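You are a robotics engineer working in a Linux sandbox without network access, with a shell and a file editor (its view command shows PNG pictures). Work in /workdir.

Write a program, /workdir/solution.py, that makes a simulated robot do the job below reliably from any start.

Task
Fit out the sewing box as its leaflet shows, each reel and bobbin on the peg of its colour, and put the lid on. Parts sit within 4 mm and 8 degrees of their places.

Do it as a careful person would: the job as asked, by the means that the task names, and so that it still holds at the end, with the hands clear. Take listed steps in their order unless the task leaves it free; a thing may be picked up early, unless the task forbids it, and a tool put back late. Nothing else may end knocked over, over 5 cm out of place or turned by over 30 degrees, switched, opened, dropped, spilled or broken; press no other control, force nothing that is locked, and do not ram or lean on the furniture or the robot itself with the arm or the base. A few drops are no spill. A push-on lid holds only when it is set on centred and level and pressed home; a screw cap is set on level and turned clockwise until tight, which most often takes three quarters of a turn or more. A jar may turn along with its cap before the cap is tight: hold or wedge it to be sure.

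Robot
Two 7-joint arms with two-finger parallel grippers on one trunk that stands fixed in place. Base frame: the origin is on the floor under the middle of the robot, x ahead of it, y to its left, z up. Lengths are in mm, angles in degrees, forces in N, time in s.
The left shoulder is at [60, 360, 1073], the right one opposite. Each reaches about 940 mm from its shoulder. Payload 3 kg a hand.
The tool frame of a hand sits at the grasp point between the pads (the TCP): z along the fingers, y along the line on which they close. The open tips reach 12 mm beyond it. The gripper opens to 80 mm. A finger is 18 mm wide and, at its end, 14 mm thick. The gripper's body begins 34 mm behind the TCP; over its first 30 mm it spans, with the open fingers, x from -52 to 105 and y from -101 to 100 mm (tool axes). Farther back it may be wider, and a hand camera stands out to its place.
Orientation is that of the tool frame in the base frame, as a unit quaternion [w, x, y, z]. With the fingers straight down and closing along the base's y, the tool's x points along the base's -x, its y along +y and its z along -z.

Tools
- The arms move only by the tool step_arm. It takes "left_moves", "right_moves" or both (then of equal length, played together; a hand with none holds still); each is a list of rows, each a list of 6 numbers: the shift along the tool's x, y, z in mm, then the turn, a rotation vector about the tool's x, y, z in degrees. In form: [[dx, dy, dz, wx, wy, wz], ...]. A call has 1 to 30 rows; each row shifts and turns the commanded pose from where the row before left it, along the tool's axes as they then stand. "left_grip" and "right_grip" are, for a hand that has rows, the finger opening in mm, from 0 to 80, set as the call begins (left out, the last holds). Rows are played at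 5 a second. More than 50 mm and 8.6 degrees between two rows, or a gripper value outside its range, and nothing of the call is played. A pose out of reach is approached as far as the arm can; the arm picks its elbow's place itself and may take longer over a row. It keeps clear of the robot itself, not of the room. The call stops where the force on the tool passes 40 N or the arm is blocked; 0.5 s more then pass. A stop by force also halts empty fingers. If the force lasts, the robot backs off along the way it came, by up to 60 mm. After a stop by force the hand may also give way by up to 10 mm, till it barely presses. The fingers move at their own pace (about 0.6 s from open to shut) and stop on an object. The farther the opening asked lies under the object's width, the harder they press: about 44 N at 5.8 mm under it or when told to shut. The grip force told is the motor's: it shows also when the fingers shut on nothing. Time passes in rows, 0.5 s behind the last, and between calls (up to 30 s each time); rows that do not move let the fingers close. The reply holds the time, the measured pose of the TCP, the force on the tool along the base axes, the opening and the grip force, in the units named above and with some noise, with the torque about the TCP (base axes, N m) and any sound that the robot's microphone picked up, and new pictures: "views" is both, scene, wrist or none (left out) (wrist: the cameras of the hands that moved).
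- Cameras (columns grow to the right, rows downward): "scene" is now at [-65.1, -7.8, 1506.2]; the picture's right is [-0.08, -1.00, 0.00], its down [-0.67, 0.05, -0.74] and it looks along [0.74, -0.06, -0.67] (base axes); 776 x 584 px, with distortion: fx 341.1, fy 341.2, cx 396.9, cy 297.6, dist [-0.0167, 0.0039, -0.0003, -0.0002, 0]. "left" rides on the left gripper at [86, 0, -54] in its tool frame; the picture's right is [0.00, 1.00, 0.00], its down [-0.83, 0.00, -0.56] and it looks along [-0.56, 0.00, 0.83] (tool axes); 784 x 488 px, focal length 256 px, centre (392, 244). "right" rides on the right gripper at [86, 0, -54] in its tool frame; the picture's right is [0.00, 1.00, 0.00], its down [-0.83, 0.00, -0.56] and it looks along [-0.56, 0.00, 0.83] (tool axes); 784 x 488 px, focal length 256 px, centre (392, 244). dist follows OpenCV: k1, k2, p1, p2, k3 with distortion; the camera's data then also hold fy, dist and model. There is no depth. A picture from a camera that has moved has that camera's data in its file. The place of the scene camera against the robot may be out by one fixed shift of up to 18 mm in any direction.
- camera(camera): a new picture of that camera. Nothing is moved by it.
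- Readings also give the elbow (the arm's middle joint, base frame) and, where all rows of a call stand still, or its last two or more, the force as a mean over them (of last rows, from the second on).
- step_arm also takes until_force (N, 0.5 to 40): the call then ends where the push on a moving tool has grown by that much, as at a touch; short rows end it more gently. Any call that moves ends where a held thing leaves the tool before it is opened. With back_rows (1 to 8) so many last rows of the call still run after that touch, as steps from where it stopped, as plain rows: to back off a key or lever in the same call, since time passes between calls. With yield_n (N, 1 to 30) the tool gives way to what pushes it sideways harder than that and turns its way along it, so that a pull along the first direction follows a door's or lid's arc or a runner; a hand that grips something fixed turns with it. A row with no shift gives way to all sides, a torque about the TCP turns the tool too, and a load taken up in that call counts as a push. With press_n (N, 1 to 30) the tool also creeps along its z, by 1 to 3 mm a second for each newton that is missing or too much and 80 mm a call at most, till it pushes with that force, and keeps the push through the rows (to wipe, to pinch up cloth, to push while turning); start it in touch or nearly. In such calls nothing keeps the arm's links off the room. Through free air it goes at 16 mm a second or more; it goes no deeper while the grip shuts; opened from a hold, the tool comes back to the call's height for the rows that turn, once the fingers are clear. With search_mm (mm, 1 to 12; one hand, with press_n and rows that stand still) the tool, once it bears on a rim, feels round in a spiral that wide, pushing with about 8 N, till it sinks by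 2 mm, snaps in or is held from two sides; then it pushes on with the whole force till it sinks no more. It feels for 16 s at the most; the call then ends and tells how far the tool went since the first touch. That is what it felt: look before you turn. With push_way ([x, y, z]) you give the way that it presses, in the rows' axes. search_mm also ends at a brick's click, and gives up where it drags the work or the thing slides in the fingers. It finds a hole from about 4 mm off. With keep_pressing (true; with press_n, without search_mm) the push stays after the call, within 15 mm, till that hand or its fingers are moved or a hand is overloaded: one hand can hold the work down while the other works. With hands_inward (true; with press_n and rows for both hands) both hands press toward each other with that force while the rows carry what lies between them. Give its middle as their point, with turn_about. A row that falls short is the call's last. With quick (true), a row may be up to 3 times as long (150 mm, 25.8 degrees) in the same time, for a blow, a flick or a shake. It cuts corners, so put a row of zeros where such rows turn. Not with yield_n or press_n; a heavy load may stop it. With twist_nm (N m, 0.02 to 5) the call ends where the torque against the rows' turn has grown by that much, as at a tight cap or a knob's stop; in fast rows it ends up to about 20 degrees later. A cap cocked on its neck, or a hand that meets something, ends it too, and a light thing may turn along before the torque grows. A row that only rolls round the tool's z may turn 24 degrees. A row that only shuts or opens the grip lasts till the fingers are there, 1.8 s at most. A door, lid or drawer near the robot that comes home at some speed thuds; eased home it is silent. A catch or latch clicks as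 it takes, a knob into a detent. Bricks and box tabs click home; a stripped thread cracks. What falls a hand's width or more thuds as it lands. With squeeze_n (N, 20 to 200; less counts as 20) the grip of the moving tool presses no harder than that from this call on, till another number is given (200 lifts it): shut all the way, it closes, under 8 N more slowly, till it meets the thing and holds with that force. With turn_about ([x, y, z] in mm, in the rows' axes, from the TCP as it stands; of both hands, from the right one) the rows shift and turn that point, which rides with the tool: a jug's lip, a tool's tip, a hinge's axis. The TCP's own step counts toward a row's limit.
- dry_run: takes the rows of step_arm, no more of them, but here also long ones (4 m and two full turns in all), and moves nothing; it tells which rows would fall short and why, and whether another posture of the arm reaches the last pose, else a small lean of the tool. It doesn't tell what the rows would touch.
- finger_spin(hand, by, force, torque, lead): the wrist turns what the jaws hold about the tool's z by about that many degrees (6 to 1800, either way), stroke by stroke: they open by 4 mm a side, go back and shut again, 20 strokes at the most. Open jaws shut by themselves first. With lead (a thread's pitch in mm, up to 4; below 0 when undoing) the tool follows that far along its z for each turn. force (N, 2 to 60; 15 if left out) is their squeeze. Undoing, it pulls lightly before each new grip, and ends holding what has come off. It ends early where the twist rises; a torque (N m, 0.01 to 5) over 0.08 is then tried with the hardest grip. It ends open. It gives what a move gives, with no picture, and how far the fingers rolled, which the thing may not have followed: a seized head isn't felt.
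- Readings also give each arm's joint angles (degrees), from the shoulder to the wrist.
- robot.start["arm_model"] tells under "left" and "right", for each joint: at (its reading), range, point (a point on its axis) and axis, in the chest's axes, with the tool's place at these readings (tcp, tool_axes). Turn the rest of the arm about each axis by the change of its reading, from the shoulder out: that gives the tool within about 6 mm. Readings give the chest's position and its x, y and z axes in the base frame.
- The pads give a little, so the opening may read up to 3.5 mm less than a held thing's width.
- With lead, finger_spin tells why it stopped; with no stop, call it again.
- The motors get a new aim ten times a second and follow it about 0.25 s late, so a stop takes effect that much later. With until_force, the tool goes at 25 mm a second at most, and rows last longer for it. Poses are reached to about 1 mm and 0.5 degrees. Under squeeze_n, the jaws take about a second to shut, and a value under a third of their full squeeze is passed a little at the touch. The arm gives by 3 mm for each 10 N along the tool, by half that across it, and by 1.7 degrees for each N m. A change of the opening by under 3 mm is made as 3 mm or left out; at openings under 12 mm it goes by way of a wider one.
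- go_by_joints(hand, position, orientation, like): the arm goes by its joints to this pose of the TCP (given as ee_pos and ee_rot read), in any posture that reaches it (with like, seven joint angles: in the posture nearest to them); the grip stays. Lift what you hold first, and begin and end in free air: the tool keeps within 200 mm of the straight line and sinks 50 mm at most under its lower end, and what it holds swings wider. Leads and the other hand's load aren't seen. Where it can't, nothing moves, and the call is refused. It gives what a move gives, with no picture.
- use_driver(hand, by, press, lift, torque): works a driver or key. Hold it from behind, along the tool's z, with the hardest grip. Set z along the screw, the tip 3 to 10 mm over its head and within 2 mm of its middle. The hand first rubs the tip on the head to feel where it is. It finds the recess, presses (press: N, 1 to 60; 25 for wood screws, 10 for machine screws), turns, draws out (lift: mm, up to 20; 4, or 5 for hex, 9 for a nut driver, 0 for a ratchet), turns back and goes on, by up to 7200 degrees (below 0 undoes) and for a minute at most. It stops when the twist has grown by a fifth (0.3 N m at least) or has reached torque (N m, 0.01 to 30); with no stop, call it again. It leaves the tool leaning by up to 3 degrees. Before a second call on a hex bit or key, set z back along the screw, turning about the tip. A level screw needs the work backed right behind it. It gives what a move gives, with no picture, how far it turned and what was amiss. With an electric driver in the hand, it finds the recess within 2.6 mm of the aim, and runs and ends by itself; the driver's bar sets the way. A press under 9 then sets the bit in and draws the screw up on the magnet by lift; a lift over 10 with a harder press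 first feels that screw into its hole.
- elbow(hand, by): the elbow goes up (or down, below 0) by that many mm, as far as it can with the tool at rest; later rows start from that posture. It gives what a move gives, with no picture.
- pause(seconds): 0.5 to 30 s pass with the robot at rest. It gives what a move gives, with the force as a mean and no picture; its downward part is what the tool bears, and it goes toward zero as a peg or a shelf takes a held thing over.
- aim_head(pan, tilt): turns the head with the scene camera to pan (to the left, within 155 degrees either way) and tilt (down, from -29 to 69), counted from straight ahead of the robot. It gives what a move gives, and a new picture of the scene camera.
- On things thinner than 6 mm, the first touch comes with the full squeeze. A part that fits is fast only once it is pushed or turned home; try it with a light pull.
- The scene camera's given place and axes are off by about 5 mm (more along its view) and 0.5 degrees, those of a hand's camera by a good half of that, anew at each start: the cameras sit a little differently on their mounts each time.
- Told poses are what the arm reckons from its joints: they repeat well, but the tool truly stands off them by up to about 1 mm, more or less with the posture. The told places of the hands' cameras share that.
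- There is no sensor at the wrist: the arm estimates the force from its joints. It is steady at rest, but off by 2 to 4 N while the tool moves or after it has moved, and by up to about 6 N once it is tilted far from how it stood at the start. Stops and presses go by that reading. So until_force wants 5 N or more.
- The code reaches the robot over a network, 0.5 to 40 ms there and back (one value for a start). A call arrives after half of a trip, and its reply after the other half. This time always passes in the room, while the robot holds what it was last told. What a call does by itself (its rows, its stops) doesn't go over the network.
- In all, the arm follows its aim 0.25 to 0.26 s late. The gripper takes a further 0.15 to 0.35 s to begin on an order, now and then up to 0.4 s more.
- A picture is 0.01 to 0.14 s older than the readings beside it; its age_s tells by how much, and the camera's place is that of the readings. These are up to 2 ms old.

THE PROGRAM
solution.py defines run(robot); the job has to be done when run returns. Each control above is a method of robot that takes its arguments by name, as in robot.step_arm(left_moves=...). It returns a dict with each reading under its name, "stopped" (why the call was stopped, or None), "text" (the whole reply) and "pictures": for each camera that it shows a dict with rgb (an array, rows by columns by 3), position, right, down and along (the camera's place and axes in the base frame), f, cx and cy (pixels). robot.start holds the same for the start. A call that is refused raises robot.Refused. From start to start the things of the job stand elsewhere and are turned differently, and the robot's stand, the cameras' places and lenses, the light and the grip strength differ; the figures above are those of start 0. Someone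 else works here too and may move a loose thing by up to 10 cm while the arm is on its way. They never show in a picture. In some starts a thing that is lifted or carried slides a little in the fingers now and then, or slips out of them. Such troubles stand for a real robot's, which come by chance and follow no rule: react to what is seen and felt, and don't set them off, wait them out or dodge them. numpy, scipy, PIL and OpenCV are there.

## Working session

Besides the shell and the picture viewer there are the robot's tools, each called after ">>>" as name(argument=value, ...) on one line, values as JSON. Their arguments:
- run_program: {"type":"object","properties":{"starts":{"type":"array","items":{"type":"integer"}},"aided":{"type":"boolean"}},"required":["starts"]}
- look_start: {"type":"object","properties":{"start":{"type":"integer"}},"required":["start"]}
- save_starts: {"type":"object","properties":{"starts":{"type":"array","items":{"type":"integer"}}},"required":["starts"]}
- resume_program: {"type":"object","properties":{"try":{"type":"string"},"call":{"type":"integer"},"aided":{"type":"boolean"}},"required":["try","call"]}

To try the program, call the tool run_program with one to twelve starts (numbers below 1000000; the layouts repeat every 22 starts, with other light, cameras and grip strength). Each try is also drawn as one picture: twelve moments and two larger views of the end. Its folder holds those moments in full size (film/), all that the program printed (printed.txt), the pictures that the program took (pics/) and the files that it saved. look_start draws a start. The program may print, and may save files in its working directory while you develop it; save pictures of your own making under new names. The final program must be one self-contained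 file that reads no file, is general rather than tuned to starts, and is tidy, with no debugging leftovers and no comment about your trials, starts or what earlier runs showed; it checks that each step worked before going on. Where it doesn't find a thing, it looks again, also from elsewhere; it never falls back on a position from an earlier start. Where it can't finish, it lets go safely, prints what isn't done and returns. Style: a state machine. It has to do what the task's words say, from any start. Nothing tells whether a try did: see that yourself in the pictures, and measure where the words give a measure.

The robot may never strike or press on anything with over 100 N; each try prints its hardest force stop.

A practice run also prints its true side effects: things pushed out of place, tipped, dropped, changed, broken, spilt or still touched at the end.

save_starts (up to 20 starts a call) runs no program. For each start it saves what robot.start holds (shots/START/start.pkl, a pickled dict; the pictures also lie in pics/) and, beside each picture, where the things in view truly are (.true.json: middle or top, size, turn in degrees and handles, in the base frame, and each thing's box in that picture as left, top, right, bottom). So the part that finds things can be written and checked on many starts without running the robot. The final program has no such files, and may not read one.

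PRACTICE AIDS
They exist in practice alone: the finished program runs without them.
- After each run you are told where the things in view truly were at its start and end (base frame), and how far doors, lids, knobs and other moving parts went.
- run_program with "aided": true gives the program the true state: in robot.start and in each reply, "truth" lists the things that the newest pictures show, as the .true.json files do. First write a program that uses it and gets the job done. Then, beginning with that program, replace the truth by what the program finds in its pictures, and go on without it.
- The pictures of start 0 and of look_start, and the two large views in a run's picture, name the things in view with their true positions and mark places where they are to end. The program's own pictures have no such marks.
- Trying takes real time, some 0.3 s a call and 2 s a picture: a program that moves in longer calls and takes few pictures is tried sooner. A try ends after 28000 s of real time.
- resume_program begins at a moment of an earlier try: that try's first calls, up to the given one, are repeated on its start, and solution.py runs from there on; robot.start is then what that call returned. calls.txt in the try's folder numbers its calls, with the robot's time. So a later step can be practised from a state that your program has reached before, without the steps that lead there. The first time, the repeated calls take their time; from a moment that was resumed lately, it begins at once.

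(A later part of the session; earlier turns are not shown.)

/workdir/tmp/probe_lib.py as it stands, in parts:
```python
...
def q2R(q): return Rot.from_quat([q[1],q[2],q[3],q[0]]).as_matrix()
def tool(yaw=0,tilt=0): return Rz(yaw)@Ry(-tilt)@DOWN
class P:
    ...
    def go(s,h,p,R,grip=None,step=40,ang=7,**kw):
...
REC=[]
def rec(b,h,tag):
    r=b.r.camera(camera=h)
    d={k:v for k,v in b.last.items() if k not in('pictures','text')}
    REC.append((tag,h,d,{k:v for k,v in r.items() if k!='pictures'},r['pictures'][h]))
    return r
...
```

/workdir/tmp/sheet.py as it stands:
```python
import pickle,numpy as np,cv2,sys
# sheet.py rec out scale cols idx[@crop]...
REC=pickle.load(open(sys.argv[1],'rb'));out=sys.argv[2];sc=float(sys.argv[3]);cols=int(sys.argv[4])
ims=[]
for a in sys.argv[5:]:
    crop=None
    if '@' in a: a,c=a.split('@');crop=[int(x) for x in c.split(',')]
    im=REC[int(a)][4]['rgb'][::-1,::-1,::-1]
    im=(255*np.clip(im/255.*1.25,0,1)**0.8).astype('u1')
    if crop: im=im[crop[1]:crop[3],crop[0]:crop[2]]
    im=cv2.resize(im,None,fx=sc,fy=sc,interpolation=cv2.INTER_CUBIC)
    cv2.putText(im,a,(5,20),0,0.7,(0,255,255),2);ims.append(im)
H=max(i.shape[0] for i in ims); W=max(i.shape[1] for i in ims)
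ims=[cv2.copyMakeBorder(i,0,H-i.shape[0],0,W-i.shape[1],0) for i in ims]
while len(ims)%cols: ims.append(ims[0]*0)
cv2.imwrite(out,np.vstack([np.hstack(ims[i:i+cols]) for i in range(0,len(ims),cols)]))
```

View /workdir/tmp/a.png

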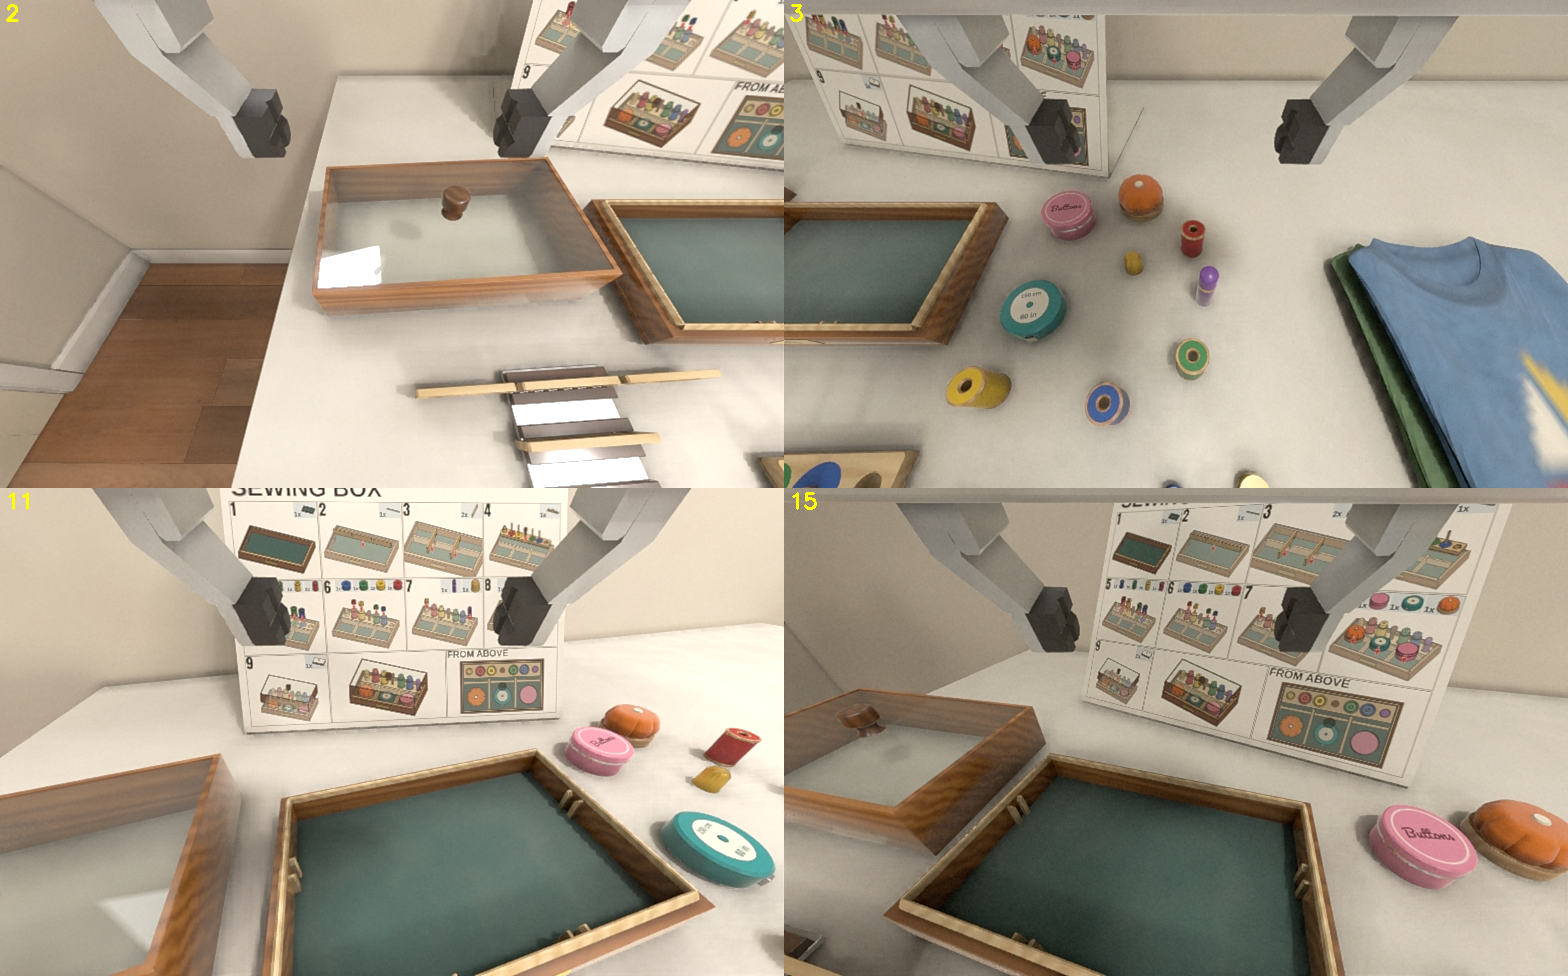

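```bash
cd /workdir; ps aux | grep -c "ba2"; ps aux | grep ba | head; ls runs/*/rec.pkl.ba | wc -l; cat tmp/ba2.py; python -c "
import pickle
S=pickle.load(open('shots/0/start.pkl','rb'))
print(S.keys()); import json; print(json.dumps(S['arm_model'])); print(S['text'][:1500])"
```

```text
1
root        40  0.0  0.0      0     0 ?        I<   16:01   0:00 [kworker/R-writeback]
agent      444  0.0  0.1   5768  4712 ?        Ss   16:01   0:00 bash /dev/fd/3
agent     1926  0.0  0.0   5508  2436 ?        S    16:28   0:00 bash /dev/fd/3
agent     1929  0.0  0.0   5508  2436 ?        S    16:28   0:00 bash /dev/fd/3
agent     2072  0.0  0.0   5768  2940 ?        S    16:29   0:00 bash /dev/fd/3
agent     2073  0.0  0.0   5508  2452 ?        S    16:29   0:00 bash /dev/fd/3
agent     2078  0.0  0.0   4320  2660 ?        S    16:29   0:00 grep ba
19
import pickle,numpy as np,sys
from scipy.spatial.transform import Rotation as Rot
import scipy.sparse as sp, scipy.sparse.linalg as spl
np.set_printoptions(precision=2,suppress=True,linewidth=200)
path=sys.argv[1]
REC=pickle.load(open(path,'rb'));obs,X=pickle.load(open(path+'.tracks','rb'))
def Rc(p):
    M=np.array([p['right'],p['down'],p['along']]).T
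    u,s,vt=np.linalg.svd(M);return u@vt
N=len(REC);R0=np.array([Rc(r[4]) for r in REC]);C0=np.array([r[4]['position'] for r in REC]);H=np.array([r[1]=='right' for r in REC]).astype(int)
k=obs[:,0].astype(int);j=obs[:,1].astype(int);uv=obs[:,2:]
def poses(m,v):
    R=Rot.from_rotvec(v[:,3:],degrees=True).as_matrix()@R0@Rot.from_rotvec(m[H,3:6],degrees=True).as_matrix()
    C=C0+np.einsum('nij,nj->ni',R0,m[H,:3])+v[:,:3]
    return R,C
def res(m,v,X):
    R,C=poses(m,v);d=np.einsum('nij,ni->nj',R[k],X[j]-C[k]);n=d[:,:2]/d[:,2:]
    mm=m[H[k]]
    return n*(255.9+mm[:,6:7])*(1+mm[:,7:8]*0.01*(n**2).sum(1)[:,None])+[391.5,243.5]+mm[:,8:10]-uv
for free in(0,):
  m=np.zeros((2,10));v=np.zeros((N,6));Y=X.copy()
  for it in range(12):
    r=res(m,v,Y);e=np.linalg.norm(r,axis=1);s=3 if it<5 else 0.5
    w=1/np.sqrt(1+(e/s)**2)/0.35
    rows=[];cols=[];vals=[];n=len(r)
    def add(d,c):
        for a in range(2): rows.append(np.arange(n)*2+a);cols.append(c);vals.append(d[:,a]*w)
    for a in range(10):
        mm=m.copy();mm[:,a]+=1e-4;add((res(mm,v,Y)-r)/1e-4,H[k]*10+a)
    for a in range(6):
        vv=v.copy();vv[:,a]+=1e-4;add((res(m,vv,Y)-r)/1e-4,20+k*6+a)
    for a in range(3):
        yy=Y.copy();yy[:,a]+=1e-4;add((res(m,v,yy)-r)/1e-4,20+N*6+j*3+a)
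    J=sp.csr_matrix((np.concatenate(vals),(np.concatenate(rows),np.concatenate(cols))),shape=(2*n,20+N*6+len(Y)*3))
    pr=np.r_[np.tile([1/5]*3+[1/1]*3+([1/3,1,1/3,1/3] if free else [1e3]*4),2),np.tile([1/0.5]*3+[1/0.07]*3,N),np.zeros(len(Y)*3)]**2
    x=np.r_[m.ravel(),v.ravel(),Y.ravel()]
    dx=spl.spsolve((J.T@J+sp.diags(pr+1e-6)).tocsc(),-(J.T@(r*w[:,None]).ravel()+pr*x))
    m+=dx[:20].reshape(2,10);v+=dx[20:20+N*6].reshape(N,6);Y+=dx[20+N*6:].reshape(-1,3)
  print('median',np.median(e));print(m);print(v.std(0))
for i in range(N):
    pass
R,C=poses(m,v)
pickle.dump((R,C,m,v,Y),open(path+'.ba','wb'))
dict_keys(['stopped', 'text', 't', 'left_ee_pos', 'left_ee_rot', 'left_contact_force', 'left_torque', 'left_opening', 'left_gripper_force', 'left_joint angles', 'left_elbow', 'right_ee_pos', 'right_ee_rot', 'right_contact_force', 'right_torque', 'right_opening', 'right_gripper_force', 'right_joint angles', 'right_elbow', 'chest position', 'chest axes', 'head pan, tilt', 'pictures', 'arm_model'])
{"left": {"at": [19.16, -4.83, 4.78, 122.64, 0.5, 62.23, 23.64], "range": [[-164.0, 164.0], [-99.0, 99.0], [-164.0, 164.0], [6.0, 174.0], [-164.0, 164.0], [-33.0, 179.0], [-209.0, 119.0]], "point": [[60.0, 360.0, 0.0], [60.0, 360.0, 0.0], [34.9, 368.7, 314.9], [110.0, 335.3, 321.8], [455.9, 182.7, 215.5], [455.9, 182.7, 215.5], [536.4, 147.3, 108.4]], "axis": [[0.0, 0.0, -1.0], [0.3282, 0.9446, 0.0], [0.0796, -0.0276, -0.9964], [0.4056, 0.914, 0.007], [-0.8097, 0.3557, 0.4668], [0.4019, 0.9157, -0.0007], [0.0011, 0.0002, 1.0]], "slides": [false, false, false, false, false, false, false], "tcp": [536.3, 147.3, 8.4], "tool_axes": [[-1.0, 0.0009, 0.0011], [0.0009, 1.0, -0.0002], [-0.0011, -0.0002, -1.0]]}, "right": {"at": [-1.3, -18.0, 0.47, 147.44, 0.25, 50.49, -0.99], "range":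 [[-164.0, 164.0], [-99.0, 99.0], [-164.0, 164.0], [6.0, 174.0], [-164.0, 164.0], [-33.0, 179.0], [-209.0, 119.0]], "point": [[60.0, -360.0, 0.0], [60.0, -360.0, 0.0], [-37.6, -357.8, 300.5], [40.8, -358.9, 326.0], [389.7, -364.5, 145.8], [389.7, -364.5, 145.8], [477.9, -366.0, 38.9]], "axis": [[0.0, 0.0, 1.0], [0.0227, 0.9997, 0.0], [-0.309, 0.007, 0.951], [0.0149, 0.9999, -0.0025], [0.7722, -0.0131, -0.6352], [0.0177, 0.9998, 0.0009], [0.0013, 0.0009, -1.0]], "slides": [false, false, false, false, false, false, false], "tcp": [478.0, -365.9, -61.1], "tool_axes": [[-1.0, 0.0004, -0.0013], [0.0004, 1.0, 0.0009], [0.0013, 0.0009, -1.0]]}}
t: 0.0
left_ee_pos: [536.1, 147.5, 1081.5]
left_ee_rot: [-0.001, 0.0, 1.0, 0.0]
left_contact_force: [0.0, 0.0, 0.0]
left_torque: [0.0, 0.0, 0.0]
left_opening: 80.0
left_gripper_force: 0.0
left_joint angles: [19.2, -4.8, 4.8, 122.6, 0.5, 62.2, 23.6]
left_elbow: [109.8, 335.1, 1395.0]
right_ee_pos: [478.0, -365.7, 1011.8]
right_ee_rot: [0.001, 0.0, 1.0, 0.0]
right_contact_force: [0.0, 0.0, 0.0]
right_torque: [0.0, 0.0, 0.0]
right_opening: 80.0
right_gripper_force: 0.2
right_joint angles: [-1.3, -18.0, 0.5, 147.4, 0.3, 50.5, -1.0]
right_elbow: [40.9, -359.0, 1399.0]
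chest position: [-0.1, 0.0, 1072.9]
chest axes: [[1.0, 0.0004, 0.0], [-0.0004, 1.0, 0.0], [0.0, 0.0, 1.0]]
head pan, tilt: [-4.5, 42.4]
```

```bash
cd /workdir; sleep 45; cat > tmp/t.py <<'E'
import pickle,numpy as np,glob
from scipy.spatial.transform import Rotation as Rot
np.set_printoptions(precision=2,suppress=True,linewidth=200)
Mn=np.array([[0,1,0],[-.83,0,-.56],[-.56,0,.83]]).T
for s in range(0,22,3):
    p=glob.glob(f'runs/00[89]_start{s}/rec.pkl')[0];REC=pickle.load(open(p,'rb'))
    for h in('left','right'):
        D=[];A=[];T=[]
        for t,hh,rd,_,pic in REC:
            if hh!=h: continue
            q=rd[h+'_ee_rot'];R=Rot.from_quat([*q[1:],q[0]]).as_matrix()
            M=np.array([pic['right'],pic['down'],pic['along']]).T
            d=np.array(pic['position'])-rd[h+'_ee_pos']
            D.append(d-R@[86,0,-54]);T.append(R.T@d);A.append(Rot.from_matrix(R.T@M).as_rotvec(degrees=True))
        print(s,h,'base',np.mean(D,0),np.std(D,0),'tool',np.mean(T,0),np.std(T,0),'rot',np.mean(A,0),np.std(A,0))
print(pic['position'],pic['right'],pic['f'],pic['cx'],rd['right_ee_rot'],rd['right_joint angles'],rd['right_opening'])
E
python tmp/t.py; ls runs/*/rec.pkl.ba | wc -l
```

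```text
0 left base [-0.26  0.98  0.23] [0.23 0.23 0.14] tool [ 86.5    0.84 -54.32] [0.31 0.16 0.13] rot [-26.79 -26.8   87.15] [0.04 0.05 0.04]
0 right base [-0.4   0.1  -0.37] [0.17 0.16 0.16] tool [ 86.44   0.2  -53.7 ] [0.19 0.13 0.1 ] rot [-26.77 -26.8   87.13] [0.04 0.04 0.04]
3 left base [-2.31  1.05 -1.4 ] [0.49 0.77 0.45] tool [ 88.83   0.42 -53.  ] [0.2  0.37 0.21] rot [-26.85 -26.8   87.07] [0.05 0.06 0.04]
3 right base [-0.48  0.01 -0.27] [0.22 0.23 0.17] tool [ 86.52   0.1  -53.81] [0.19 0.18 0.22] rot [-26.83 -26.83  87.08] [0.04 0.04 0.04]
6 left base [-0.5  -0.88  0.3 ] [0.11 0.18 0.15] tool [ 86.24  -0.89 -54.35] [0.39 0.16 0.19] rot [-26.84 -26.75  87.  ] [0.04 0.05 0.05]
6 right base [ 0.03 -0.2  -0.36] [0.14 0.22 0.19] tool [ 86.14  -0.17 -53.67] [0.2  0.21 0.17] rot [-26.83 -26.76  86.99] [0.07 0.04 0.05]
9 left base [-0.95  0.71  0.34] [0.11 0.24 0.24] tool [ 87.01   0.4  -54.49] [0.25 0.4  0.1 ] rot [-26.84 -26.86  86.97] [0.05 0.06 0.05]
9 right base [-0.58 -0.05 -0.46] [0.2  0.17 0.11] tool [ 86.64   0.07 -53.62] [0.17 0.12 0.14] rot [-26.79 -26.87  86.98] [0.05 0.06 0.03]
12 left base [-1.26 -0.22  0.4 ] [0.17 0.15 0.13] tool [ 87.02  -0.41 -54.56] [0.43 0.36 0.16] rot [-26.78 -26.77  87.07] [0.04 0.05 0.03]
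12 right base [-0.29 -0.27 -0.46] [0.19 0.17 0.13] tool [ 86.43  -0.2  -53.61] [0.19 0.17 0.1 ] rot [-26.75 -26.79  87.07] [0.03 0.04 0.03]
15 left base [-1.26 -0.24  0.39] [0.08 0.21 0.18] tool [ 87.04  -0.52 -54.55] [0.22 0.35 0.23] rot [-26.84 -26.88  87.1 ] [0.07 0.05 0.02]
15 right base [-0.2  -0.38 -0.56] [0.15 0.19 0.11] tool [ 86.39  -0.27 -53.5 ] [0.26 0.13 0.13] rot [-26.84 -26.93  87.12] [0.05 0.03 0.06]
18 left base [-0.91  0.93  0.3 ] [0.16 0.17 0.13] tool [ 86.95   0.63 -54.45] [0.27 0.52 0.15] rot [-26.78 -26.78  87.15] [0.02 0.08 0.05]
18 right base [-0.62  0.   -0.48] [0.1  0.26 0.1 ] tool [ 86.69   0.17 -53.63] [0.11 0.16 0.15] rot [-26.79 -26.79  87.14] [0.05 0.07 0.05]
21 left base [-0.19  1.34  0.49] [0.14 0.21 0.22] tool [ 86.39   1.13 -54.55] [0.51 0.37 0.23] rot [-26.87 -26.8   87.08] [0.03 0.05 0.04]
21 right base [-0.43  0.16 -0.48] [0.15 0.15 0.15] tool [ 86.48   0.23 -53.6 ] [0.22 0.09 0.09] rot [-26.87 -26.82  87.09] [0.06 0.03 0.07]
[679.4  -0.2 949.7] [0.34 0.94 0.  ] 255.9 392.0 [0.17, 0.17, 0.97, -0.03] [32.3, 44.9, -7.5, 77.4, -13.1, 45.1, 55.7] 80.2
23
```

```bash
cd /workdir; python tmp/sheet.py runs/005_start0/rec.pkl tmp/a.png 3.2 2 25@80,0,340,180 50@80,0,340,180 27@180,0,440,180 54@260,0,520,180
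```

```text
(no output)
```

View /workdir/tmp/a.png

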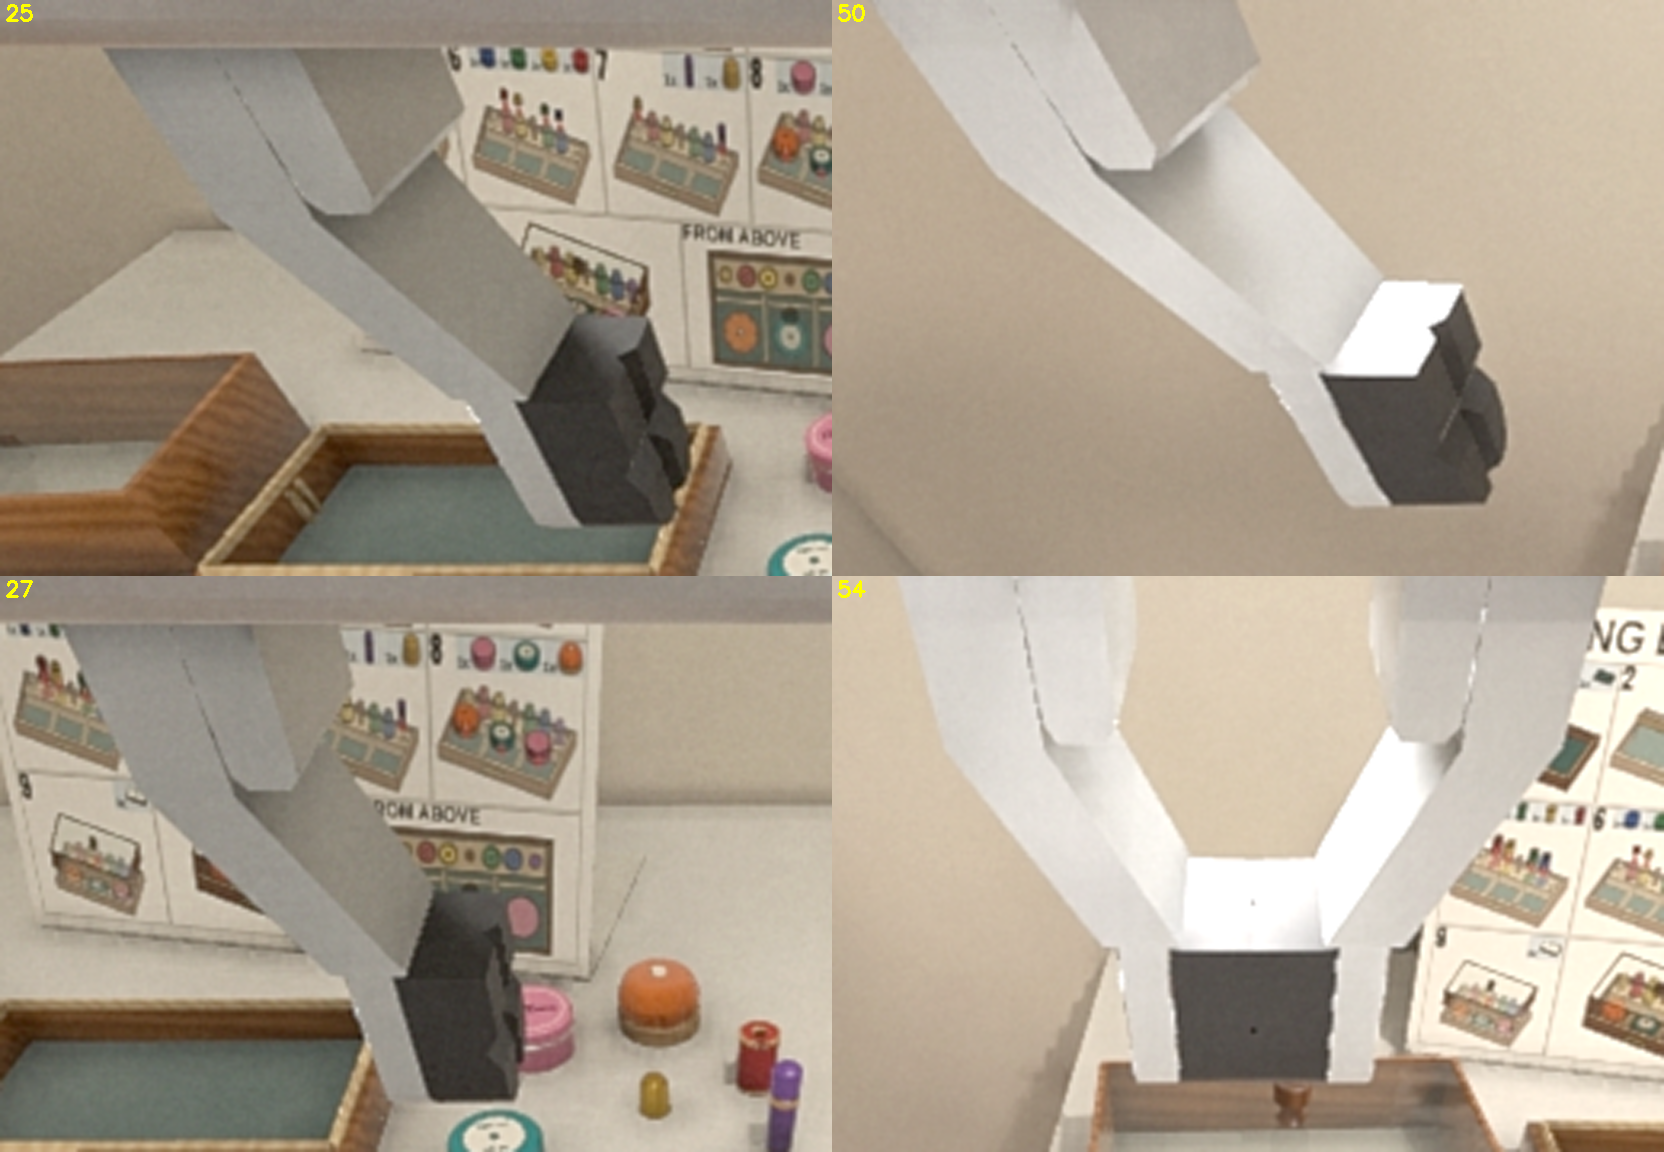

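```bash
cd /workdir
cat tmp/probe_lib.py | sed 's/^        print(h,.go.*$/        pass/' > solution.py; cat >> solution.py <<'E'
LOG=open('log.txt','w')
def log(*a): print(*a,file=LOG,flush=True)
def reach(p,R):
    F=np.array(p)-207*R[:,2]-[60,-360,1073];a=F@R[:,2];return np.hypot(a,np.sqrt(F@F-a*a)-88)
def near(r,name,c):
    T=[t for t in r.get('truth',[]) if t['name']==name]
    return min(T,key=lambda t:np.linalg.norm(np.array(t['centre'])-c)) if T else None
def run(robot):
    b=P(robot);h='right';rng=np.random.default_rng(0)
    b.go('left',[450,420,1050],tool())
    b.go(h,[520,-300,980],tool(),views='wrist');T=b.last['truth']
    names=('cotton reel','plastic bobbin','brass thimble','needle case')
    for t in [t for t in T if t['name'] in names]:
        c=np.array(t['centre'],float);nm=t['name']
        az=np.degrees(np.arctan2(c[1]+360,c[0]-60));z=max(754.5,t['foot_top_z'][1]-4)
        O=[(np.array(o['centre'][:2]),max(o['size'][:2])/2 if o['size'][0]<60 else 0) for o in T if o is not t]
        best=None
        for dy in(0,20,-20,40,-40,60,-60,90,-90):
            for tl in(0,10,20):
                R=tool(az+dy,tl)
                if reach([*c[:2],z],R)>700: continue
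                cl=min(np.linalg.norm(c[:2]+s*R[:2,1]*k-o)-r for o,r in O for s in(1,-1) for k in(25,40))
                sc=min(cl,25)-abs(dy)*.01-tl*.05
                if best is None or sc>best[0]: best=(sc,R)
        if best is None or best[0]<12: continue
        R=best[1];w=t['size'][0]
        r=b.go(h,[*c[:2],860],R,grip=w+14,views='wrist')
        u=near(r,nm,c)
        if u is None or np.linalg.norm(np.array(u['centre'])-c)>2:
            log('MOVED',nm,c,u,r['t']);continue
        r=b.go(h,[*c[:2],z],R,step=25,views='wrist')
        u=near(r,nm,c)
        if u is None or np.linalg.norm(np.array(u['centre'])-c)>2:
            log('MOVED late',nm,c,u,r['t']);b.go(h,[*c[:2],860],R);continue
        r=robot.step_arm(right_moves=[[0]*6]*4,right_grip=0,views='wrist');out=[]
        def note(r):
            p=np.array(r['right_ee_pos']);u=near(r,nm,p)
            out.append((np.round(q2R(r['right_ee_rot']).T@(np.array(u['centre'])-p)).astype(int).tolist(),u['tilt'],r['right_opening'],r['stopped']) if u else ('unseen',r['right_opening'],r['stopped']))
            if r['stopped']: log(r['text'][:400])
        note(r)
        note(b.go(h,[*c[:2],z+90],R,step=20,views='wrist'))
        note(b.go(h,[620,-80,z+90],R,step=30,views='wrist'))
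        note(b.go(h,[*c[:2],z+90],R,step=30,views='wrist'))
        note(b.go(h,[*c[:2],z+3],R,step=20,views='wrist'))
        log(nm,r['t'],r['right_gripper_force'],*out)
        robot.step_arm(right_moves=[[0]*6]*3,right_grip=w+14)
        b.go(h,[*c[:2],860],R)
E
```

```text
(no output)
```

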